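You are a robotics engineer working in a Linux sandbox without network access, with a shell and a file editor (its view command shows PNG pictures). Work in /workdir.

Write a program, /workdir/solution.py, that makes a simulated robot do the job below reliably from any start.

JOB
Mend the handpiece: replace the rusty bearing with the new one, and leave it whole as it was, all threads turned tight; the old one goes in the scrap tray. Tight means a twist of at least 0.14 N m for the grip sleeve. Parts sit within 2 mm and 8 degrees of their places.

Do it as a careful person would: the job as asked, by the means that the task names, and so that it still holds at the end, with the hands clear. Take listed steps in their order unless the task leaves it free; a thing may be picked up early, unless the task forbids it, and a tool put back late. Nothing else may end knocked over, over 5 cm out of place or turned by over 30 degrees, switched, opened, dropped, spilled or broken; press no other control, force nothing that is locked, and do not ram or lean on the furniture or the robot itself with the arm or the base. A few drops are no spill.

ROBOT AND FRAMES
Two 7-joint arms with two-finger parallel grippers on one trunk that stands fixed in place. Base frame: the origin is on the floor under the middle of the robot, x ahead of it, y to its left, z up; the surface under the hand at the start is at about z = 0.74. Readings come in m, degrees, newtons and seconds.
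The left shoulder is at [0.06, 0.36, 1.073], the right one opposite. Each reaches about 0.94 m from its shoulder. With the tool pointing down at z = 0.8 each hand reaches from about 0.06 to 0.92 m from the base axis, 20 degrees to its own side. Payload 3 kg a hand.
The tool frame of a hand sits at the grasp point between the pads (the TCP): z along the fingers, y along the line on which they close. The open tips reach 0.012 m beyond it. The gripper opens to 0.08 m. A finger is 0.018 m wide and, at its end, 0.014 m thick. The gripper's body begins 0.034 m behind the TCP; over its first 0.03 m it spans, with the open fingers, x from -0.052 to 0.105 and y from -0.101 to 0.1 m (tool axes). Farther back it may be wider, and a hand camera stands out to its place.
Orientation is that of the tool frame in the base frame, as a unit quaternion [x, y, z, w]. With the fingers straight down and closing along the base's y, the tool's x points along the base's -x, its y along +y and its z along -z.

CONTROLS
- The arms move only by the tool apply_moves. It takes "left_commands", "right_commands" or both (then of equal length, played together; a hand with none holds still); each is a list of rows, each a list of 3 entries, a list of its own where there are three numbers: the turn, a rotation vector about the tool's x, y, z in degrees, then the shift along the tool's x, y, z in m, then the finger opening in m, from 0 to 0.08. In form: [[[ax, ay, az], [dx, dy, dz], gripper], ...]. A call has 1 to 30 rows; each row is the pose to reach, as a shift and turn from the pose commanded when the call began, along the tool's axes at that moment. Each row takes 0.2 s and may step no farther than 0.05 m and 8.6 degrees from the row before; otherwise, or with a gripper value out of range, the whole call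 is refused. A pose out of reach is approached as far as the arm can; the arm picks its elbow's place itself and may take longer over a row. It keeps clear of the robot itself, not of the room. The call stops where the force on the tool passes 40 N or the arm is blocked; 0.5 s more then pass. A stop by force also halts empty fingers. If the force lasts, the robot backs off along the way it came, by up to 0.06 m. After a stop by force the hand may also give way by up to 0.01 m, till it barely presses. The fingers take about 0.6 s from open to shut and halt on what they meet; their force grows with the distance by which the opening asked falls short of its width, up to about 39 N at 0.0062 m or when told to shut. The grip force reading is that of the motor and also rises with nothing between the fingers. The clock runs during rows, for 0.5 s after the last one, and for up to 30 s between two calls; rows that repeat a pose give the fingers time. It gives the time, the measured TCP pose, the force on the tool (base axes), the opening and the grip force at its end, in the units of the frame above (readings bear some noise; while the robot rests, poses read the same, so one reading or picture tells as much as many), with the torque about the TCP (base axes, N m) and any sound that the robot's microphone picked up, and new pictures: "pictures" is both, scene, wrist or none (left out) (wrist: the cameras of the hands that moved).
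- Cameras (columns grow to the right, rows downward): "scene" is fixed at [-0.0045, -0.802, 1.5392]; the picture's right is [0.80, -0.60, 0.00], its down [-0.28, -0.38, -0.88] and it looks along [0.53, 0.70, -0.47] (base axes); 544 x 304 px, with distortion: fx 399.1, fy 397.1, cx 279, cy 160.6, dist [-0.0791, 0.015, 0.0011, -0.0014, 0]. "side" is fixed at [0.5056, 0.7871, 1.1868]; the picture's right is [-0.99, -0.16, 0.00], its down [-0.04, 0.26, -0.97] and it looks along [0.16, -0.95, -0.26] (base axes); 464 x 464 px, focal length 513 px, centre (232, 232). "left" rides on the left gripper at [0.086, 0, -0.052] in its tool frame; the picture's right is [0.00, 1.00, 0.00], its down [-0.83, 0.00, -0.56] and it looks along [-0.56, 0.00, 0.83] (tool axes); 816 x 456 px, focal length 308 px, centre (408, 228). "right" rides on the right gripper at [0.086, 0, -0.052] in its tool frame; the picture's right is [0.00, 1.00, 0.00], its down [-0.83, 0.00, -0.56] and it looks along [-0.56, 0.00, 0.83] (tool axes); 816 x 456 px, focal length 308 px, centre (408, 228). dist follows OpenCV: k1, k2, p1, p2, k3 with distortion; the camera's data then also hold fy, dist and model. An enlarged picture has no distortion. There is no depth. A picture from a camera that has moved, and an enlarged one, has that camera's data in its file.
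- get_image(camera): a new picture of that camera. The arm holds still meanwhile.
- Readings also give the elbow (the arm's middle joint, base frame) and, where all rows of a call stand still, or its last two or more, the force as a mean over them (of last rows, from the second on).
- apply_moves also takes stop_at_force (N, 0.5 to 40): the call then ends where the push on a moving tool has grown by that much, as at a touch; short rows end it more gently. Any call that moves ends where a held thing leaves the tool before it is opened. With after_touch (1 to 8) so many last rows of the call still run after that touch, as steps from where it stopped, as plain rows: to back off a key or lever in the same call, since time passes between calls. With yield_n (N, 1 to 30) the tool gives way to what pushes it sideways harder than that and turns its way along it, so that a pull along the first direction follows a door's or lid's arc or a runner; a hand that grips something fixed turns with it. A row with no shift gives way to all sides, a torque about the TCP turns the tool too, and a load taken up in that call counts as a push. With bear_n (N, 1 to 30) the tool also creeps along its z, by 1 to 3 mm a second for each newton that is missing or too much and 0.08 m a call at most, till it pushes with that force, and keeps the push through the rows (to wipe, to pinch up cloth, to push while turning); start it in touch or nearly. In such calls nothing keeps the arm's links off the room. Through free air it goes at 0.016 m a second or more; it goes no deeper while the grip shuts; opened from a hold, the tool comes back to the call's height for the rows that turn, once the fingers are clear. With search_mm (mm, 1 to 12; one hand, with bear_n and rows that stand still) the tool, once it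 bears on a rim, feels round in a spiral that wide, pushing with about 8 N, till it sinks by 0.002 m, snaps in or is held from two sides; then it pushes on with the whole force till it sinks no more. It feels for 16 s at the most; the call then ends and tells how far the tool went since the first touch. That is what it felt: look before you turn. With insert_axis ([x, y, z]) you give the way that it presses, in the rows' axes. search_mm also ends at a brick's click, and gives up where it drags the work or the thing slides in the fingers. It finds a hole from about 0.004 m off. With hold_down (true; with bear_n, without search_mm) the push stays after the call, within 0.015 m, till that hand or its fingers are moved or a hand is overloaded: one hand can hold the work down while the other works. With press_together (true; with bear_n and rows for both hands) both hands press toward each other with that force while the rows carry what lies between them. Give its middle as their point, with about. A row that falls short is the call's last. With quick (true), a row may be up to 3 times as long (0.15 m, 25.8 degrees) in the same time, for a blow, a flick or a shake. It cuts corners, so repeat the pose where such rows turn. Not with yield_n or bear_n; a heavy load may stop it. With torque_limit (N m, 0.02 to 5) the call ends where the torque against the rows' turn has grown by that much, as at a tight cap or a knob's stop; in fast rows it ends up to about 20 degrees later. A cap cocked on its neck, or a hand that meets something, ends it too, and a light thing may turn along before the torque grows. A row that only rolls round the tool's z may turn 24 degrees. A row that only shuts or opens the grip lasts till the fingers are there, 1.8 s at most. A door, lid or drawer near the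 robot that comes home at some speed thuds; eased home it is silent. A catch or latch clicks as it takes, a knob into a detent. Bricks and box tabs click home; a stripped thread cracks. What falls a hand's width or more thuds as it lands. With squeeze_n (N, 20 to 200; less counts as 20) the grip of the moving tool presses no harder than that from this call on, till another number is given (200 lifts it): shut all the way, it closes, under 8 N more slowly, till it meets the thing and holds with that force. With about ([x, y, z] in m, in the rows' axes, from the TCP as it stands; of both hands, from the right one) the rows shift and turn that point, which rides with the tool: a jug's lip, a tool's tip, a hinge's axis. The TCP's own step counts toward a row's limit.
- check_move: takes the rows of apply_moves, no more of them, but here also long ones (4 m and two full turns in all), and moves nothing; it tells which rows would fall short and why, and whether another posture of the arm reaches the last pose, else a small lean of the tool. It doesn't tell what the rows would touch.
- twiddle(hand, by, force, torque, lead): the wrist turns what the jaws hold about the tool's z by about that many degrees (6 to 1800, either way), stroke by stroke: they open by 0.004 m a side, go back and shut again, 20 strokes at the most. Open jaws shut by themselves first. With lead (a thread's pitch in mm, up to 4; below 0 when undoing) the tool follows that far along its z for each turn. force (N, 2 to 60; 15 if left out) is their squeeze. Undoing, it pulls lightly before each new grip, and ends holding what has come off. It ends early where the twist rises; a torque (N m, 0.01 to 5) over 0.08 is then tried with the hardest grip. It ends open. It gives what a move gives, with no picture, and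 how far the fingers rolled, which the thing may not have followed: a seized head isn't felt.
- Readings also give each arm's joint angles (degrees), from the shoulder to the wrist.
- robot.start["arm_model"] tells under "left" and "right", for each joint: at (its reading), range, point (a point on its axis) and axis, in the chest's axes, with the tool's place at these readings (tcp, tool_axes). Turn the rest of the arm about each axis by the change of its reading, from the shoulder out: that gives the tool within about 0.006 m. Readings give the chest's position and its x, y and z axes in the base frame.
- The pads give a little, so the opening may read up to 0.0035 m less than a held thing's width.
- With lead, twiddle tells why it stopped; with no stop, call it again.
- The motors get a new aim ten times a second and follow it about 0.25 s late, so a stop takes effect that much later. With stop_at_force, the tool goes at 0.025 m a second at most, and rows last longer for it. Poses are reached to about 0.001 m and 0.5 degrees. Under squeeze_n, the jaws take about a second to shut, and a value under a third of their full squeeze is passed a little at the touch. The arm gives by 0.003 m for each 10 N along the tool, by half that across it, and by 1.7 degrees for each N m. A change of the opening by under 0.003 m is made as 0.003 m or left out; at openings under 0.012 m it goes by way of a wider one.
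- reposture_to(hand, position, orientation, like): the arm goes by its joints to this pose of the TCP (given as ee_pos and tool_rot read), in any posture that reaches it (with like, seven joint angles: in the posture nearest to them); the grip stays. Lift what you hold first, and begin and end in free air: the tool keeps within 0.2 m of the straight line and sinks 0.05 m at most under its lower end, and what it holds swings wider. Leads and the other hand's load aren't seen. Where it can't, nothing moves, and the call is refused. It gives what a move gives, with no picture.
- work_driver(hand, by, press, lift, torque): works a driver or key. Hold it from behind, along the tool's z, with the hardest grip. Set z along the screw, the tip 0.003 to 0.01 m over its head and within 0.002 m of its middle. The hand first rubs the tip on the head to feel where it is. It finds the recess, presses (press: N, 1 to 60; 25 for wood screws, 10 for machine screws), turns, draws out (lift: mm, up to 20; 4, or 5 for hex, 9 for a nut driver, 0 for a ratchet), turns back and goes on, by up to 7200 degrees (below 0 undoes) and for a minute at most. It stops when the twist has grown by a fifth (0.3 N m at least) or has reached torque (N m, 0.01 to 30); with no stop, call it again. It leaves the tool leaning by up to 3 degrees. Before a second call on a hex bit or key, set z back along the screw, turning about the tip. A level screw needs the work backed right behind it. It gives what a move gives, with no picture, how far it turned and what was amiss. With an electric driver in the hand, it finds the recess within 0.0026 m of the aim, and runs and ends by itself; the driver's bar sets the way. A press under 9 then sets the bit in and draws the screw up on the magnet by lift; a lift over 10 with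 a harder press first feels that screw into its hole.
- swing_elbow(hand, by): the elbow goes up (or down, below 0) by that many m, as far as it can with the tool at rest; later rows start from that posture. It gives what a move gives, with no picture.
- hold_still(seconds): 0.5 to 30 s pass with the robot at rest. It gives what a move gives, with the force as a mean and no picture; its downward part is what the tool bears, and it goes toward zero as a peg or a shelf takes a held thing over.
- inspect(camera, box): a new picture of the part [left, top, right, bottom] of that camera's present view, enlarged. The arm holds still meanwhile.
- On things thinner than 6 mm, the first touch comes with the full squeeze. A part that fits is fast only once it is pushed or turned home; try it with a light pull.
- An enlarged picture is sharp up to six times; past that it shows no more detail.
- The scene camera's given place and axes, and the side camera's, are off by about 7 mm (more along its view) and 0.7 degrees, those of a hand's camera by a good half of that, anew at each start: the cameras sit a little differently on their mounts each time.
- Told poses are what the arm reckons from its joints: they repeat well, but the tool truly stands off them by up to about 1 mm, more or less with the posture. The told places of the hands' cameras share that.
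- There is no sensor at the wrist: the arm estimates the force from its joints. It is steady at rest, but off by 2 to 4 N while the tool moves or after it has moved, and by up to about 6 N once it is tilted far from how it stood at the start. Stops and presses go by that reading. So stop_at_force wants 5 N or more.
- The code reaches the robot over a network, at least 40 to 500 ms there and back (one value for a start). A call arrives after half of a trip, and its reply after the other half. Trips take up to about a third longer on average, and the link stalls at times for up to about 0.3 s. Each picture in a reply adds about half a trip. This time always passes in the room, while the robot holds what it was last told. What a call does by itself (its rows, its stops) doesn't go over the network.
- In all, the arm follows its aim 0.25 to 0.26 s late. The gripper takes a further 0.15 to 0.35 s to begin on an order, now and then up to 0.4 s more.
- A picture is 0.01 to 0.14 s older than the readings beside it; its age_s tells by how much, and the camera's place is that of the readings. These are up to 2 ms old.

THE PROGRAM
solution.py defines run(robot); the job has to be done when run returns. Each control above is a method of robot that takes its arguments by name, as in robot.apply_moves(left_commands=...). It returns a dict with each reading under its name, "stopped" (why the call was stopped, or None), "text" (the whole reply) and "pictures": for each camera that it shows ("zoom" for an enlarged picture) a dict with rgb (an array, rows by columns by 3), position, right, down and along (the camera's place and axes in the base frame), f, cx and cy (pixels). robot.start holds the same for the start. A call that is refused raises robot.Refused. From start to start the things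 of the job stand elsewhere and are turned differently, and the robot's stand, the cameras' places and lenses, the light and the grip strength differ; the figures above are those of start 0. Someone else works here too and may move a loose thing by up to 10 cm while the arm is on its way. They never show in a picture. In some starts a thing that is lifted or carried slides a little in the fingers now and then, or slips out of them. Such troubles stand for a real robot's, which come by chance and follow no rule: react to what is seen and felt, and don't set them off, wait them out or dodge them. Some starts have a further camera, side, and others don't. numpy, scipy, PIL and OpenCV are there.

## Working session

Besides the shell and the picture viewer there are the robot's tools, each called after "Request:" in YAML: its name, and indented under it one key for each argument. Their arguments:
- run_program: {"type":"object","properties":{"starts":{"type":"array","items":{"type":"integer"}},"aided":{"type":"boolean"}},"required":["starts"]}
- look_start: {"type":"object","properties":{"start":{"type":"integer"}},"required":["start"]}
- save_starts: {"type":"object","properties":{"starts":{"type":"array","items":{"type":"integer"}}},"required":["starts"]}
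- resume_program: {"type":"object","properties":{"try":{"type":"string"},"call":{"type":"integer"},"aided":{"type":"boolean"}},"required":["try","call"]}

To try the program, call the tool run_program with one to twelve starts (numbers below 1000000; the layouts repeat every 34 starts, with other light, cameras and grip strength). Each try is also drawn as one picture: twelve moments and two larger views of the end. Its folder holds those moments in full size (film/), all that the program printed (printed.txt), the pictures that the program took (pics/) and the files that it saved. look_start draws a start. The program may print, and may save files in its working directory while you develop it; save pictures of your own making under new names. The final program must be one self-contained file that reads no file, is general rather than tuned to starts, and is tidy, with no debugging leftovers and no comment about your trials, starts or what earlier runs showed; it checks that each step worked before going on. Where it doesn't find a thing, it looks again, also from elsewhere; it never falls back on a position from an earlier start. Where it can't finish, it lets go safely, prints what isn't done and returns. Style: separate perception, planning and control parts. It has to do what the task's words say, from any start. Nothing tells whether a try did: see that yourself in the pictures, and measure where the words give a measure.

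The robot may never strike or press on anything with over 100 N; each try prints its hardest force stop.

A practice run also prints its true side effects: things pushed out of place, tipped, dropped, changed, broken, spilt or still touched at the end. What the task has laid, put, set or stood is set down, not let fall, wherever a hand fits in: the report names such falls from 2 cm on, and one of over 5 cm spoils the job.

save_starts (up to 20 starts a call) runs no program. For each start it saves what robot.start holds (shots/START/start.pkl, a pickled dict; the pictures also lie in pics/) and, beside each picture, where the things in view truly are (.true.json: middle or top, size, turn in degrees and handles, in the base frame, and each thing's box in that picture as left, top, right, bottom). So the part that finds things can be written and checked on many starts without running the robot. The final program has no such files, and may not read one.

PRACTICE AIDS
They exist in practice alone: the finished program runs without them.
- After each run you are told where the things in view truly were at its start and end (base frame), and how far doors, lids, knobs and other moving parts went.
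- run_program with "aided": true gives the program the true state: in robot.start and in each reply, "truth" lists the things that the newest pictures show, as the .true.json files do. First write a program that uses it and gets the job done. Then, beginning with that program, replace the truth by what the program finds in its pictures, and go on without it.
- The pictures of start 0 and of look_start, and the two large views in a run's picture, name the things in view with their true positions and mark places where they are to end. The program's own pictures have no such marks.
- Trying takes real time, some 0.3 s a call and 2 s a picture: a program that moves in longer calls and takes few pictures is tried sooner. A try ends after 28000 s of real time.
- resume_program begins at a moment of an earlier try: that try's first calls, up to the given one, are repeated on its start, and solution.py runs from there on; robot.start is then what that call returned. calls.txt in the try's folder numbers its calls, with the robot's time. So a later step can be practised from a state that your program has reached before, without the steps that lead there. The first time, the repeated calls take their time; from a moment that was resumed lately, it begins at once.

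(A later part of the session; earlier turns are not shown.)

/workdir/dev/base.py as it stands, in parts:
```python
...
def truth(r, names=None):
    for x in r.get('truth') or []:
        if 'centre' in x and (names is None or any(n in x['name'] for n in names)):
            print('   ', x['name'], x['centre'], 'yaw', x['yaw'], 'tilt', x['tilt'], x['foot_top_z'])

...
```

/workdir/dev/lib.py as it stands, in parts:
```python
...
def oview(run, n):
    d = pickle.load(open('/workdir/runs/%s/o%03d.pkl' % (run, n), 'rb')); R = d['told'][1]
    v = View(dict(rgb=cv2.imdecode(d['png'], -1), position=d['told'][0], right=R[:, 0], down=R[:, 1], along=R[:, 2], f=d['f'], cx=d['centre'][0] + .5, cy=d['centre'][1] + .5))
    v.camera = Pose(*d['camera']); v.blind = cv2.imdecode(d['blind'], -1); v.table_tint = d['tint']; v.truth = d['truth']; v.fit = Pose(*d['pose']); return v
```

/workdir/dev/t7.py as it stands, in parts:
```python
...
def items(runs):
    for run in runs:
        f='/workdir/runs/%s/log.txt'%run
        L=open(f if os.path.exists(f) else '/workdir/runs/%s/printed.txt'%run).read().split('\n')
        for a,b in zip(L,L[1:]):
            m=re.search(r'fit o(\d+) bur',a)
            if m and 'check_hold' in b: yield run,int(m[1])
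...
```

```bash
cd /workdir; for s in 42 55; do echo == $s; grep -n "TROUBLE\|check:\|reach\|choose_" runs/035_start$s/log.txt | cut -c1-230 | head -34; done
```

```text
== 42
38: 125.6 c77     choose_landing  az 184 tilt -0 p [0.715  0.23   0.7533]
53: 268.2 c104     choose_landing  az 168 tilt -1 p [0.7609 0.2748 0.7749]
66: 332.8 c132     choose_landing  az 209 tilt -0 p [0.685  0.185  0.7542]
78: 372.1 c158     choose_landing  az 223 tilt -0 p [0.7749 0.0651 0.7526]
90: 408.9 c181     choose_landing  az 163 tilt -0 p [0.655  0.23   0.7566]
106: 520.9 c224     choose_landing  az 230 tilt 0 p [0.6503 0.0854 0.7577]
113: 544.2 c237      check: left hand would fall short: row 6, 7 (row 6: the arm is stretched; short by 0.014 m and 18.0 degrees; another posture of the arm r
114: 544.2 c238      check: left hand would fall short: row 6, 7 (row 6: the arm is stretched; short by 0.014 m and 18.0 degrees; another posture of the arm r
115: 544.2 c239      check: left hand would fall short: row 5, 6 (row 5: the arm is stretched; short by 0.014 m and 16.0 degrees; another posture of the arm r
116: 544.2 c239     choose_grasp new bearing None
117: 544.2 c239   TROUBLE in pick_up : the new bearing cannot be got at
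130: 561.0 c249      check: left hand would fall short: row 4, 5 (row 4: the arm is stretched; short by 0.038 m and 41.0 degrees; another posture of the arm r
131: 561.0 c250      check: left hand would fall short: row 4, 5 (row 4: the arm is stretched; short by 0.038 m and 41.0 degrees; another posture of the arm r
132: 561.0 c251      check: left hand would fall short: row 4, 5 (row 4: the arm is stretched; short by 0.039 m and 37.0 degrees; another posture of the arm r
133: 561.0 c251     choose_grasp new bearing None
134: 561.0 c251   TROUBLE in pick_up : the new bearing cannot be got at
147: 574.1 c261      check: left hand would fall short: row 4, 5, 6 (row 4: the arm is stretched; short by 0.008 m and 12.0 degrees; another posture of the ar
148: 574.1 c262      check: left hand would fall short: row 4, 5, 6 (row 4: the arm is stretched; short by 0.008 m and 12.0 degrees; another posture of the ar
149: 574.1 c263      check: left hand would fall short: row 4, 5, 6 (row 4: the arm is stretched; short by 0.006 m and 8.0 degrees; another posture of the arm
150: 574.1 c263     choose_grasp new bearing None
151: 574.1 c263   TROUBLE in pick_up : the new bearing cannot be got at
164: 588.1 c273      check: left hand would fall short: row 4, 5 (row 4: the arm is stretched; short by 0.038 m and 64.0 degrees; another posture of the arm r
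165: 588.1 c274      check: left hand would fall short: row 4, 5 (row 4: the arm is stretched; short by 0.038 m and 64.0 degrees; another posture of the arm r
166: 588.1 c275      check: left hand would fall short: row 4, 5 (row 4: the arm is stretched; short by 0.037 m and 57.0 degrees; another posture of the arm r
167: 588.1 c275     choose_grasp new bearing None
168: 588.1 c275   TROUBLE in pick_up : the new bearing cannot be got at
181: 603.8 c285      check: left hand would fall short: row 4, 5 (row 4: the arm is stretched; short by 0.038 m and 48.0 degrees; another posture of the arm r
182: 603.8 c286      check: left hand would fall short: row 4, 5 (row 4: the arm is stretched; short by 0.038 m and 48.0 degrees; another posture of the arm r
183: 603.8 c287      check: left hand would fall short: row 4, 5 (row 4: the arm is stretched; short by 0.038 m and 43.0 degrees; another posture of the arm r
184: 603.8 c287     choose_grasp new bearing None
185: 603.8 c287   TROUBLE in pick_up : the new bearing cannot be got at
198: 618.0 c297      check: left hand would fall short: row 4, 5 (row 4: the arm is stretched; short by 0.038 m and 41.0 degrees; another posture of the arm r
199: 618.0 c298      check: left hand would fall short: row 4, 5 (row 4: the arm is stretched; short by 0.038 m and 41.0 degrees; another posture of the arm r
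200: 618.0 c299      check: left hand would fall short: row 4, 5 (row 4: the arm is stretched; short by 0.038 m and 37.0 degrees; another posture of the arm r
== 55
48: 140.1 c110     choose_landing  az 87 tilt 0 p [0.7788 0.263  0.7546]
63: 275.5 c136     choose_landing  az 152 tilt 0 p [0.6739 0.0977 0.7749]
76: 330.3 c162     choose_landing  az 165 tilt -0 p [0.7189 0.2478 0.7541]
88: 359.7 c186     choose_landing  az 112 tilt 0 p [0.764  0.068  0.7537]
92: 365.4 c192     choose_landing  az 241 tilt 45 p [0.7522 0.3137 0.7559]
103: 407.6 c215   TROUBLE in take_off : the left hand was stopped: stopped in row 5 (left hand): the held thing left the tool; the commanded pose is now the measured one
114: 423.5 c228     choose_landing  az 112 tilt 0 p [0.7638 0.0679 0.7573]
130: 527.3 c272     choose_landing  az 115 tilt -8 p [ 0.7601 -0.0435  0.7595]
137: 544.0 c286     choose_grasp new bearing az 153 tilt 0 p [0.669  0.2269 0.7535]
158: 665.4 c328     choose_grasp spacer az 113 tilt 0 p [0.7644 0.0687 0.7565]
160: 674.2 c334   TROUBLE in pick_up : the spacer does not rest where it should
173: 694.2 c347     choose_grasp spacer az 400 tilt 34 p [ 0.8317 -0.0014  0.7565]
179: 716.1 c359      check: right hand would fall short: row 2, 3 (row 2: the arm is stretched; short by 0.015 m and 9.0 degrees; another posture of the arm r
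180: 716.1 c359     choose_landing  az 337 tilt 34 p [0.659  0.1731 0.755 ]
181: 719.4 c360     ! ['right hand out of reach, approached as far as the arm can: row 10 (row 10: the arm is stretched; short by 0.004 m and 3.0 degrees)']
182: 720.4 c361     ! ['right hand out of reach, approached as far as the arm can: row 2 (row 2: the arm is stretched; short by 0.006 m and 4.0 degrees)']
183: 720.4 c361   TROUBLE in set_down : the right hand cannot get over [0.659 0.173 0.826]
189: 721.6 c364      check: right hand would fall short: row 2, 3 (row 2: the arm is stretched; short by 0.013 m and 9.0 degrees; another posture of the arm r
190: 721.6 c364     choose_landing  az 327 tilt 34 p [0.644 0.173 0.755]
191: 723.2 c365     ! ['right hand out of reach, approached as far as the arm can: row 2 (row 2: the arm is stretched; short by 0.006 m and 4.0 degrees)']
192: 724.4 c366     ! ['right hand out of reach, approached as far as the arm can: row 2 (row 2: the arm is stretched; short by 0.006 m and 4.0 degrees)']
193: 724.4 c366   TROUBLE in set_down : the right hand cannot get over [0.644 0.173 0.826]
199: 725.2 c369      check: right hand would fall short: row 2, 3 (row 2: the arm is stretched; short by 0.012 m and 8.0 degrees; another posture of the arm r
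200: 725.2 c369     choose_landing  az 347 tilt 34 p [0.6439 0.173  0.755 ]
201: 727.0 c370     ! ['right hand out of reach, approached as far as the arm can: row 2 (row 2: the arm is stretched; short by 0.006 m and 4.0 degrees)']
202: 728.0 c371     ! ['right hand out of reach, approached as far as the arm can: row 2 (row 2: the arm is stretched; short by 0.005 m and 4.0 degrees)']
203: 728.0 c371   TROUBLE in set_down : the right hand cannot get over [0.644 0.173 0.826]
209: 728.8 c374      check: right hand would fall short: row 2, 3 (row 2: the arm is stretched; short by 0.011 m and 7.0 degrees; another posture of the arm r
210: 728.8 c374     choose_landing  az 338 tilt 34 p [0.644  0.1881 0.755 ]
211: 730.5 c375     ! ['right hand out of reach, approached as far as the arm can: row 2 (row 2: the arm is stretched; short by 0.005 m and 4.0 degrees)']
212: 731.5 c376     ! ['right hand out of reach, approached as far as the arm can: row 2 (row 2: the arm is stretched; short by 0.011 m and 7.0 degrees)']
213: 731.5 c376   TROUBLE in set_down : the right hand cannot get over [0.644 0.188 0.826]
219: 732.2 c379      check: right hand would fall short: row 2, 3 (row 2: the arm is stretched; short by 0.01 m and 7.0 degrees; another posture of the arm re
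220: 732.2 c379     choose_landing  az 318 tilt 34 p [0.6289 0.1732 0.755 ]
```

```bash
cd /workdir; ls runs/035_start45 | grep -v "^o[0-9]\|^s[0-9]"; ls runs/035_start45/film; du -sh runs; df -h . | tail -1; sed -n 100,116p runs/035_start42/log.txt | cut -c1-420; sed -n 128,136p runs/035_start38/log.txt | cut -c1-420
```

```text
calls.txt
film
film.png
log.txt
pics
printed.txt
solution.py
00_0s.png
01_43s.png
02_68s.png
03_103s.png
04_130s.png
05_298s.png
06_368s.png
07_523s.png
08_650s.png
09_961s.png
10_1128s.png
11_1278s.png
4.9G	runs
/dev/vda        252G  6.4G   75G   8% /
 473.9 c210      fit o037 rusty bearing sup 0.78 seen 1.00 at [0.79   0.1701 0.845 ] lean 0.5 err [ 0.   0.1 -0.5] tilt 0
 478.3 c212     grip rusty bearing left p [0.7895 0.1701 0.8584] lag 0.1 w 0.0156 q7 -0 tilt 0
 515.3 c218     wring  p [0.7896 0.1703 0.8982] lag -0.3 w 0.0148
 516.3 c220       fit o038 rusty bearing sup 0.89 seen 0.71 at [0.7895 0.1703 0.8915] lean 0.3 err [-0.5  0.3  0. ] tilt 0
 516.3 c220     check_hold  foot [ 0.  -0.  13.6] tilt -0.5 w 0.0148
 516.3 c220  > lay_in_tray 
 520.9 c224     choose_landing  az 230 tilt 0 p [0.6503 0.0854 0.7577]
 531.8 c227       fit o039 rusty bearing sup 0.90 seen 0.71 at [0.6503 0.086  0.8073] lean 0.6 err [ 0.3  0.  -0.2] tilt 0
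 531.8 c227     check_hold  foot [ 0.  -0.  13.6] tilt -0.5 w 0.0148
 539.3 c232     feel_down  False to 0.7562 p [0.6501 0.0857 0.7579] lag 2.1 w 0.0148
 544.2 c236      fit o040 rusty bearing sup 0.87 seen 1.00 at [0.6502 0.0858 0.744 ] lean 0.0 err [ 0.2 -0.2  0.5] tilt 0
 544.2 c236 > fit new bearing
 544.2 c236  > pick_up new bearing
 544.2 c237      check: left hand would fall short: row 6, 7 (row 6: the arm is stretched; short by 0.014 m and 18.0 degrees; another posture of the arm r
 544.2 c238      check: left hand would fall short: row 6, 7 (row 6: the arm is stretched; short by 0.014 m and 18.0 degrees; another posture of the arm r
 544.2 c239      check: left hand would fall short: row 5, 6 (row 5: the arm is stretched; short by 0.014 m and 16.0 degrees; another posture of the arm r
 544.2 c239     choose_grasp new bearing None
 553.0 c282     choose_grasp new bearing az -44 tilt 28 p [ 0.8017 -0.0572  0.7558]
 554.9 c284      fit o045 rusty bearing sup 0.88 seen 1.00 at [ 0.8027 -0.0566  0.74  ] lean 0.0 err [-0.3 -0.6  0.5] tilt 0
 559.7 c287     grip new bearing left p [ 0.8026 -0.0567  0.7557] lag -0.1 w 0.0148 q7 -199 tilt 28
 560.9 c289       fit o046 rusty bearing sup 0.88 seen 0.74 at [ 0.8023 -0.0566  0.7641] lean 0.1 err [-0.7 -0.6 -0.4] tilt 0
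 560.9 c289     check_hold  foot [-7.6  0.1 14.3] tilt 27.9 w 0.0148
 560.9 c289  > set_down 
 560.9 c290      check: left hand would fall short: row 2, 3 (row 2: the arm is stretched; short by 0.011 m and 7.0 degrees; another posture of the arm re
 560.9 c290     choose_landing  az 242 tilt 28 p [0.75   0.203  0.7562]
 564.3 c291     ! ['left hand out of reach, approached as far as the arm can: row 10 (row 10: the arm is stretched; short by 0.012 m and 7.0 degrees)']
```

View /workdir/start0/pics/000_left.png

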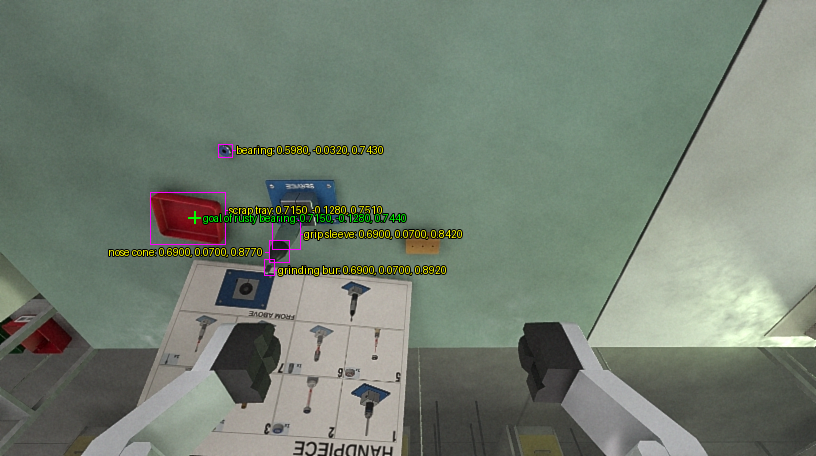

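```bash
cd /workdir; cat ov.py; for s in 36 38 45 49; do echo == $s; grep -n "TROUBLE" runs/035_start$s/log.txt | head -2 | cut -c1-150; grep -n "identify.*True\|tilt [6-9][0-9]\|tilt 1[0-9][0-9]" runs/035_start$s/log.txt | cut -c1-170 | head -7; done
```

```text
import sys,glob,cv2,numpy as np
# ov.py rundir n n n ... : sheet of overlays, centre crops
d=sorted(glob.glob('/workdir/runs/'+sys.argv[1]+'*'))[0]; ims=[]; w=456
for a in sys.argv[2:]:
    if a.startswith('w'): w=int(a[1:]); continue
    f=d+'/o%03d.jpg'%int(a) if a.isdigit() else glob.glob(d+'/pics/%03d_*.png'%int(a[1:]))[0]
    im=cv2.imread(f)
    if not a.isdigit(): im=im[::-1,::-1].copy(); cv2.putText(im,a,(190,22),0,.7,(0,0,255),2)
    im=cv2.resize(im,(816,456)); ims.append(im[:,408-w//2:408+w//2])
c=min(len(ims),1830//w); ims+=[ims[0]*0]*(-len(ims)%c)
cv2.imwrite('/workdir/v/a.jpg',np.vstack([np.hstack(ims[i:i+c]) for i in range(0,len(ims),c)]),[1,90])
== 36
46: 118.0 c95   TROUBLE in set_down : the left hand was stopped: stopped in row 6 (left hand): the held thing left the tool; the commanded pose is now
200: 470.7 c302    TROUBLE in search : the nose cone is nowhere to be seen
15:  45.2 c30     identify new bearing True at [0.6915 0.0007 0.74  ]
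52: 129.0 c103        fit o022 nose cone sup 0.53 seen 1.00 at [0.5757 0.1354 0.7514] lean 89.6 err [4.  2.2 2.5] tilt 112
53: 129.0 c103        fit o023 nose cone sup 0.40 seen 1.00 at [0.5872 0.1404 0.74  ] lean 0.0 err [ 6.2 -2.6  4.5] tilt 112
57: 155.1 c118        fit o025 nose cone sup 0.51 seen 1.00 at [0.5755 0.1354 0.7512] lean 88.5 err [3.9 2.2 2.5] tilt 112
58: 155.1 c118        fit o026 nose cone sup 0.45 seen 1.00 at [0.5803 0.1436 0.74  ] lean 0.0 err [-0.7  0.6  4.5] tilt 112
60: 159.3 c121        fit o027 nose cone sup 0.39 seen 1.00 at [0.7212 0.1086 0.7567] lean 90.7 err [126.7 -33.4   7.5] tilt 112
61: 159.3 c121        fit o028 nose cone sup 0.32 seen 1.00 at [0.7084 0.1152 0.745 ] lean 0.0 err [127.4 -27.8   9.5] tilt 112
== 38
138: 565.2 c292   TROUBLE in set_down : the left hand cannot get over [0.75  0.203 0.821]
148: 569.1 c297   TROUBLE in set_down : the left hand cannot get over [0.75  0.203 0.821]
15:  43.9 c30     identify new bearing True at [ 0.8093 -0.0535  0.74  ]
273: 906.3 c496        fit o074 grip sleeve sup 0.74 seen 1.00 at [0.7206 0.0761 0.7544] lean 92.0 err [ 0.5 -0.5  0.5] tilt 96
274: 906.3 c496        fit o075 grip sleeve sup 0.45 seen 1.00 at [0.7375 0.0698 0.74  ] lean 0.0 err [21.5 19.8 14. ] tilt 96
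276: 912.3 c499        fit o076 grip sleeve sup 0.64 seen 1.00 at [0.7196 0.076  0.7548] lean 92.8 err [-0.4 -0.6  0.5] tilt 96
277: 912.3 c499      identify grip sleeve True at [0.7211 0.0441 0.74  ]
287: 919.6 c506        fit o078 grip sleeve sup 0.67 seen 1.00 at [0.7215 0.0762 0.7541] lean 91.3 err [ 0.  -0.2  0.5] tilt 96
288: 919.6 c506        fit o079 grip sleeve sup 0.45 seen 1.00 at [0.7371 0.0703 0.74  ] lean 0.0 err [21.1 20.3 14. ] tilt 96
== 45
228: 951.2 c487  TROUBLE in fit : the left hand was stopped: stopped in row 10 (left hand): the held thing left the tool; the commanded pose is now th
242: 972.8 c503   TROUBLE in pick_up : the bur cannot be got at
15:  44.2 c30     identify new bearing True at [ 0.6518 -0.0488  0.74  ]
232: 957.6 c494      fit o071 bur sup 0.25 seen 1.00 at [0.8131 0.2712 0.745 ] lean 3.8 err [ 33.8 168.1  21.3] tilt 83
235: 966.8 c500        fit o073 bur sup 0.60 seen 1.00 at [0.7828 0.0656 0.743 ] lean 90.1 err [  4.7 -14.   -5. ] tilt 83
237: 972.8 c503        fit o074 bur sup 0.59 seen 1.00 at [0.7834 0.0675 0.7429] lean 89.8 err [  5.4 -12.1  -5. ] tilt 83
238: 972.8 c503      identify bur True at [0.7924 0.1004 0.74  ]
246: 977.0 c508      fit o075 bur sup 0.35 seen 1.00 at [0.8192 0.2701 0.745 ] lean 3.4 err [ 40.8 167.5  21.4] tilt 83
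250:1010.3 c527        fit o077 bur sup 0.58 seen 1.00 at [0.8041 0.0964 0.743 ] lean 89.9 err [ 2.9 -0.2 -5. ] tilt 83
== 49
141: 609.0 c286  TROUBLE in fit : the left hand was stopped: stopped in row 6 (left hand): the held thing left the tool; the commanded pose is now the
155: 622.7 c298   TROUBLE in pick_up : the spacer cannot be got at
15:  45.1 c30     identify new bearing True at [0.706  0.1232 0.74  ]
147: 617.9 c295        fit o048 spacer sup 0.86 seen 1.00 at [0.698  0.1958 0.7459] lean 89.4 err [-2.7  0.5 -0. ] tilt 90
148: 617.9 c295        fit o049 spacer sup 0.43 seen 1.00 at [0.6957 0.2017 0.74  ] lean 0.0 err [-1.3  1.7 -0. ] tilt 90
150: 622.7 c298        fit o050 spacer sup 0.91 seen 1.00 at [0.7    0.1979 0.7459] lean 89.3 err [-0.7  2.6 -0. ] tilt 90
151: 622.7 c298      identify spacer True at [0.6968 0.1975 0.74  ]
161: 627.3 c304        fit o052 spacer sup 0.87 seen 1.00 at [0.6922 0.2071 0.7461] lean 90.8 err [-1.1  2.3 -0. ] tilt 90
162: 627.3 c304        fit o053 spacer sup 0.43 seen 1.00 at [0.6979 0.2042 0.74  ] lean 0.0 err [ 0.9  4.2 -0. ] tilt 90
```

```bash
cd /workdir; python3 ov.py 035_start45 w608 73 74 77 && cp v/a.jpg v/b.jpg; python3 ov.py 035_start49 w608 48 50 52 && cp v/a.jpg v/c.jpg;  python3 ov.py 035_start38 w608 74 76 78; python3 -c "
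import cv2,numpy as np
cv2.imwrite('/workdir/v/a.jpg',np.vstack([cv2.imread('/workdir/v/%s.jpg'%k) for k in 'bca']),[1,88])"; grep "spacer sup" runs/035_start49/log.txt | grep "lean 8\|lean 9" | cut -c1-140
```

```text
 617.9 c295        fit o048 spacer sup 0.86 seen 1.00 at [0.698  0.1958 0.7459] lean 89.4 err [-2.7  0.5 -0. ] tilt 90
 622.7 c298        fit o050 spacer sup 0.91 seen 1.00 at [0.7    0.1979 0.7459] lean 89.3 err [-0.7  2.6 -0. ] tilt 90
 627.3 c304        fit o052 spacer sup 0.87 seen 1.00 at [0.6922 0.2071 0.7461] lean 90.8 err [-1.1  2.3 -0. ] tilt 90
 631.8 c307        fit o054 spacer sup 0.83 seen 1.00 at [0.6906 0.2048 0.7461] lean 90.8 err [-2.6  0.1 -0. ] tilt 90
 638.4 c314        fit o056 spacer sup 0.60 seen 1.00 at [0.6898 0.1938 0.7459] lean 89.3 err [-2.5 -2.5 -0. ] tilt 90
 643.0 c317        fit o058 spacer sup 0.58 seen 1.00 at [0.6899 0.1961 0.7459] lean 88.8 err [-2.4 -0.3 -0. ] tilt 90
 651.4 c324        fit o060 spacer sup 0.56 seen 1.00 at [0.6994 0.2097 0.746 ] lean 90.3 err [ 5.4  4.5 -0. ] tilt 90
 656.2 c327        fit o062 spacer sup 0.36 seen 1.00 at [0.6967 0.2087 0.746 ] lean 89.9 err [ 2.6  3.4 -0. ] tilt 90
 679.6 c342        fit o064 spacer sup 0.57 seen 1.00 at [0.7059 0.1996 0.746 ] lean 89.5 err [5.8 4.8 0. ] tilt 90
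 684.6 c345        fit o066 spacer sup 0.37 seen 1.00 at [0.7041 0.2011 0.7461] lean 90.5 err [4.  6.2 0. ] tilt 90
 689.2 c348        fit o067 spacer sup 0.59 seen 1.00 at [0.8907 0.0653 0.7462] lean 91.5 err [ 196.6 -139.9   -0. ] tilt 90
 693.9 c351        fit o069 spacer sup 0.53 seen 1.00 at [0.8915 0.066  0.7462] lean 91.7 err [ 197.4 -139.2   -0. ] tilt 90
 723.2 c370        fit o071 spacer sup 0.44 seen 1.00 at [0.8932 0.0685 0.746 ] lean 89.9 err [ 199.2 -136.7   -0. ] tilt 90
 728.0 c373        fit o073 spacer sup 0.55 seen 1.00 at [0.8912 0.0658 0.746 ] lean 90.3 err [ 197.3 -139.4   -0. ] tilt 90
 756.3 c392        fit o075 spacer sup 0.39 seen 1.00 at [0.8923 0.0673 0.746 ] lean 89.8 err [ 198.2 -138.     0. ] tilt 90
 769.0 c397        fit o077 spacer sup 0.40 seen 1.00 at [ 1.0593 -0.0094  0.746 ] lean 89.9 err [ 365.5 -204.3   -0. ] tilt 90
 773.8 c400        fit o079 spacer sup 0.73 seen 1.00 at [0.6991 0.1942 0.7461] lean 90.5 err [-1.5 -1.  -0. ] tilt 90
 778.5 c403        fit o081 spacer sup 0.66 seen 1.00 at [0.6964 0.1939 0.7461] lean 91.0 err [-4.2 -1.3 -0. ] tilt 90
 784.2 c409        fit o083 spacer sup 0.53 seen 1.00 at [0.6975 0.1953 0.746 ] lean 90.0 err [-2.6  0.4 -0. ] tilt 90
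 789.1 c412        fit o085 spacer sup 0.61 seen 1.00 at [0.6957 0.1934 0.746 ] lean 90.4 err [-4.6 -1.6 -0. ] tilt 90
```

View /workdir/v/a.jpg

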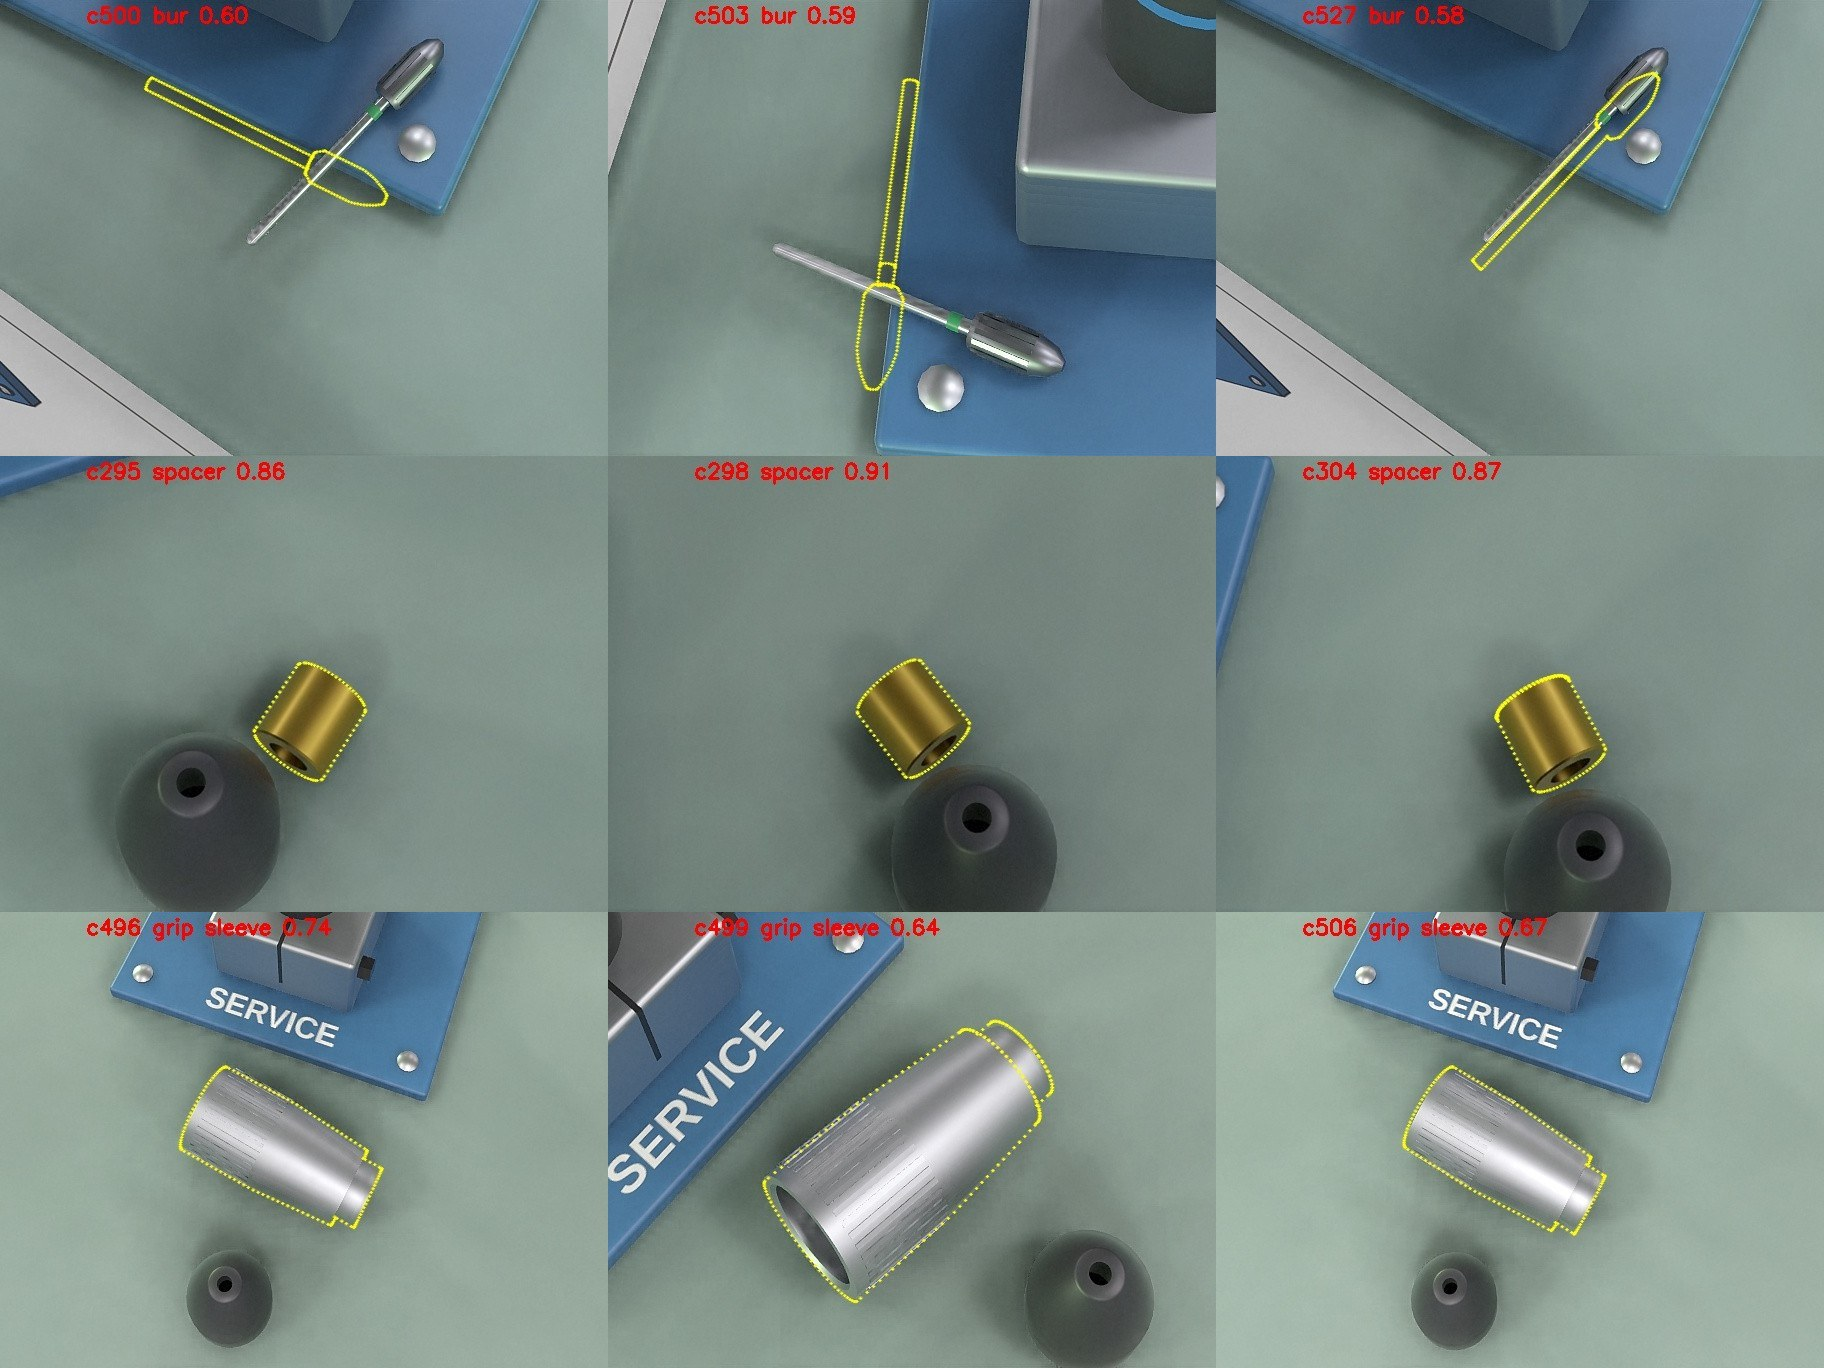

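```bash
cd /workdir/dev; cat > t.py <<'E'
from lib import *
for run,key,ns in (('035_start49','brass',(48,50,52,54,56,58,60,62,64,66,79,81,83,85)),('035_start38','grip',(74,76,78,80,82)),('035_start36','nose',(22,25,27)),('035_start45','grind',(73,74,77))):
    for n in ns:
        try: v=oview(run,n)
        except Exception as e: continue
        t=[t for k,t in v.truth.items() if k.startswith(key)][0]
        print(run,n,t['centre'],t.get('yaw'),t['tilt'], t.get('size'))
E
python3 t.py; grep -n "brass\|spacer" ../runs/035_start49/printed.txt | head
```

```text
035_start49 48 [0.697, 0.2, 0.746] -142.0 90 [0.012, 0.012, 0.012]
035_start49 50 [0.697, 0.2, 0.746] -142.0 90 [0.012, 0.012, 0.012]
035_start49 52 [0.697, 0.2, 0.746] -142.0 90 [0.012, 0.012, 0.012]
035_start49 54 [0.697, 0.2, 0.746] -142.0 90 [0.012, 0.012, 0.012]
035_start49 56 [0.697, 0.2, 0.746] -142.0 90 [0.012, 0.012, 0.012]
035_start49 58 [0.697, 0.2, 0.746] -142.0 90 [0.012, 0.012, 0.012]
035_start49 60 [0.697, 0.2, 0.746] -142.0 90 [0.012, 0.012, 0.012]
035_start49 62 [0.697, 0.2, 0.746] -142.0 90 [0.012, 0.012, 0.012]
035_start49 64 [0.697, 0.2, 0.746] -142.0 90 [0.012, 0.012, 0.012]
035_start49 66 [0.697, 0.2, 0.746] -142.0 90 [0.012, 0.012, 0.012]
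035_start49 79 [0.697, 0.2, 0.746] -142.0 90 [0.012, 0.012, 0.012]
035_start49 81 [0.697, 0.2, 0.746] -142.0 90 [0.012, 0.012, 0.012]
035_start49 83 [0.697, 0.2, 0.746] -142.0 90 [0.012, 0.012, 0.012]
035_start49 85 [0.697, 0.2, 0.746] -142.0 90 [0.012, 0.012, 0.012]
035_start38 74 [0.716, 0.05, 0.753] 169.0 96 [0.027, 0.027, 0.054]
035_start38 76 [0.716, 0.05, 0.753] 169.0 96 [0.027, 0.027, 0.054]
035_start38 78 [0.716, 0.05, 0.753] 169.0 96 [0.027, 0.027, 0.054]
035_start38 80 [0.716, 0.05, 0.753] 169.0 96 [0.027, 0.027, 0.054]
035_start38 82 [0.716, 0.05, 0.753] 169.0 96 [0.027, 0.027, 0.054]
035_start36 22 [0.581, 0.143, 0.749] -118.0 112 [0.023, 0.023, 0.027]
035_start36 25 [0.581, 0.143, 0.749] -118.0 112 [0.023, 0.023, 0.027]
035_start36 27 [0.581, 0.143, 0.749] -118.0 112 [0.023, 0.023, 0.027]
035_start45 73 [0.778, 0.104, 0.748] -116.0 83 [0.006, 0.006, 0.048]
035_start45 74 [0.778, 0.104, 0.748] -116.0 83 [0.006, 0.006, 0.048]
035_start45 77 [0.778, 0.104, 0.748] -116.0 83 [0.006, 0.006, 0.048]
2:c298 pick_up : the spacer cannot be got at
3:c307 pick_up : the spacer cannot be got at
4:c317 pick_up : the spacer cannot be got at
5:Gave up: the spacer cannot be got at.
6:Not done: fit the spacer; fit the spring; fit the front bearing; fit the grip sleeve; fit the nose cone; fit the bur; see that the rusty bearing is in the scrap tray.
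```

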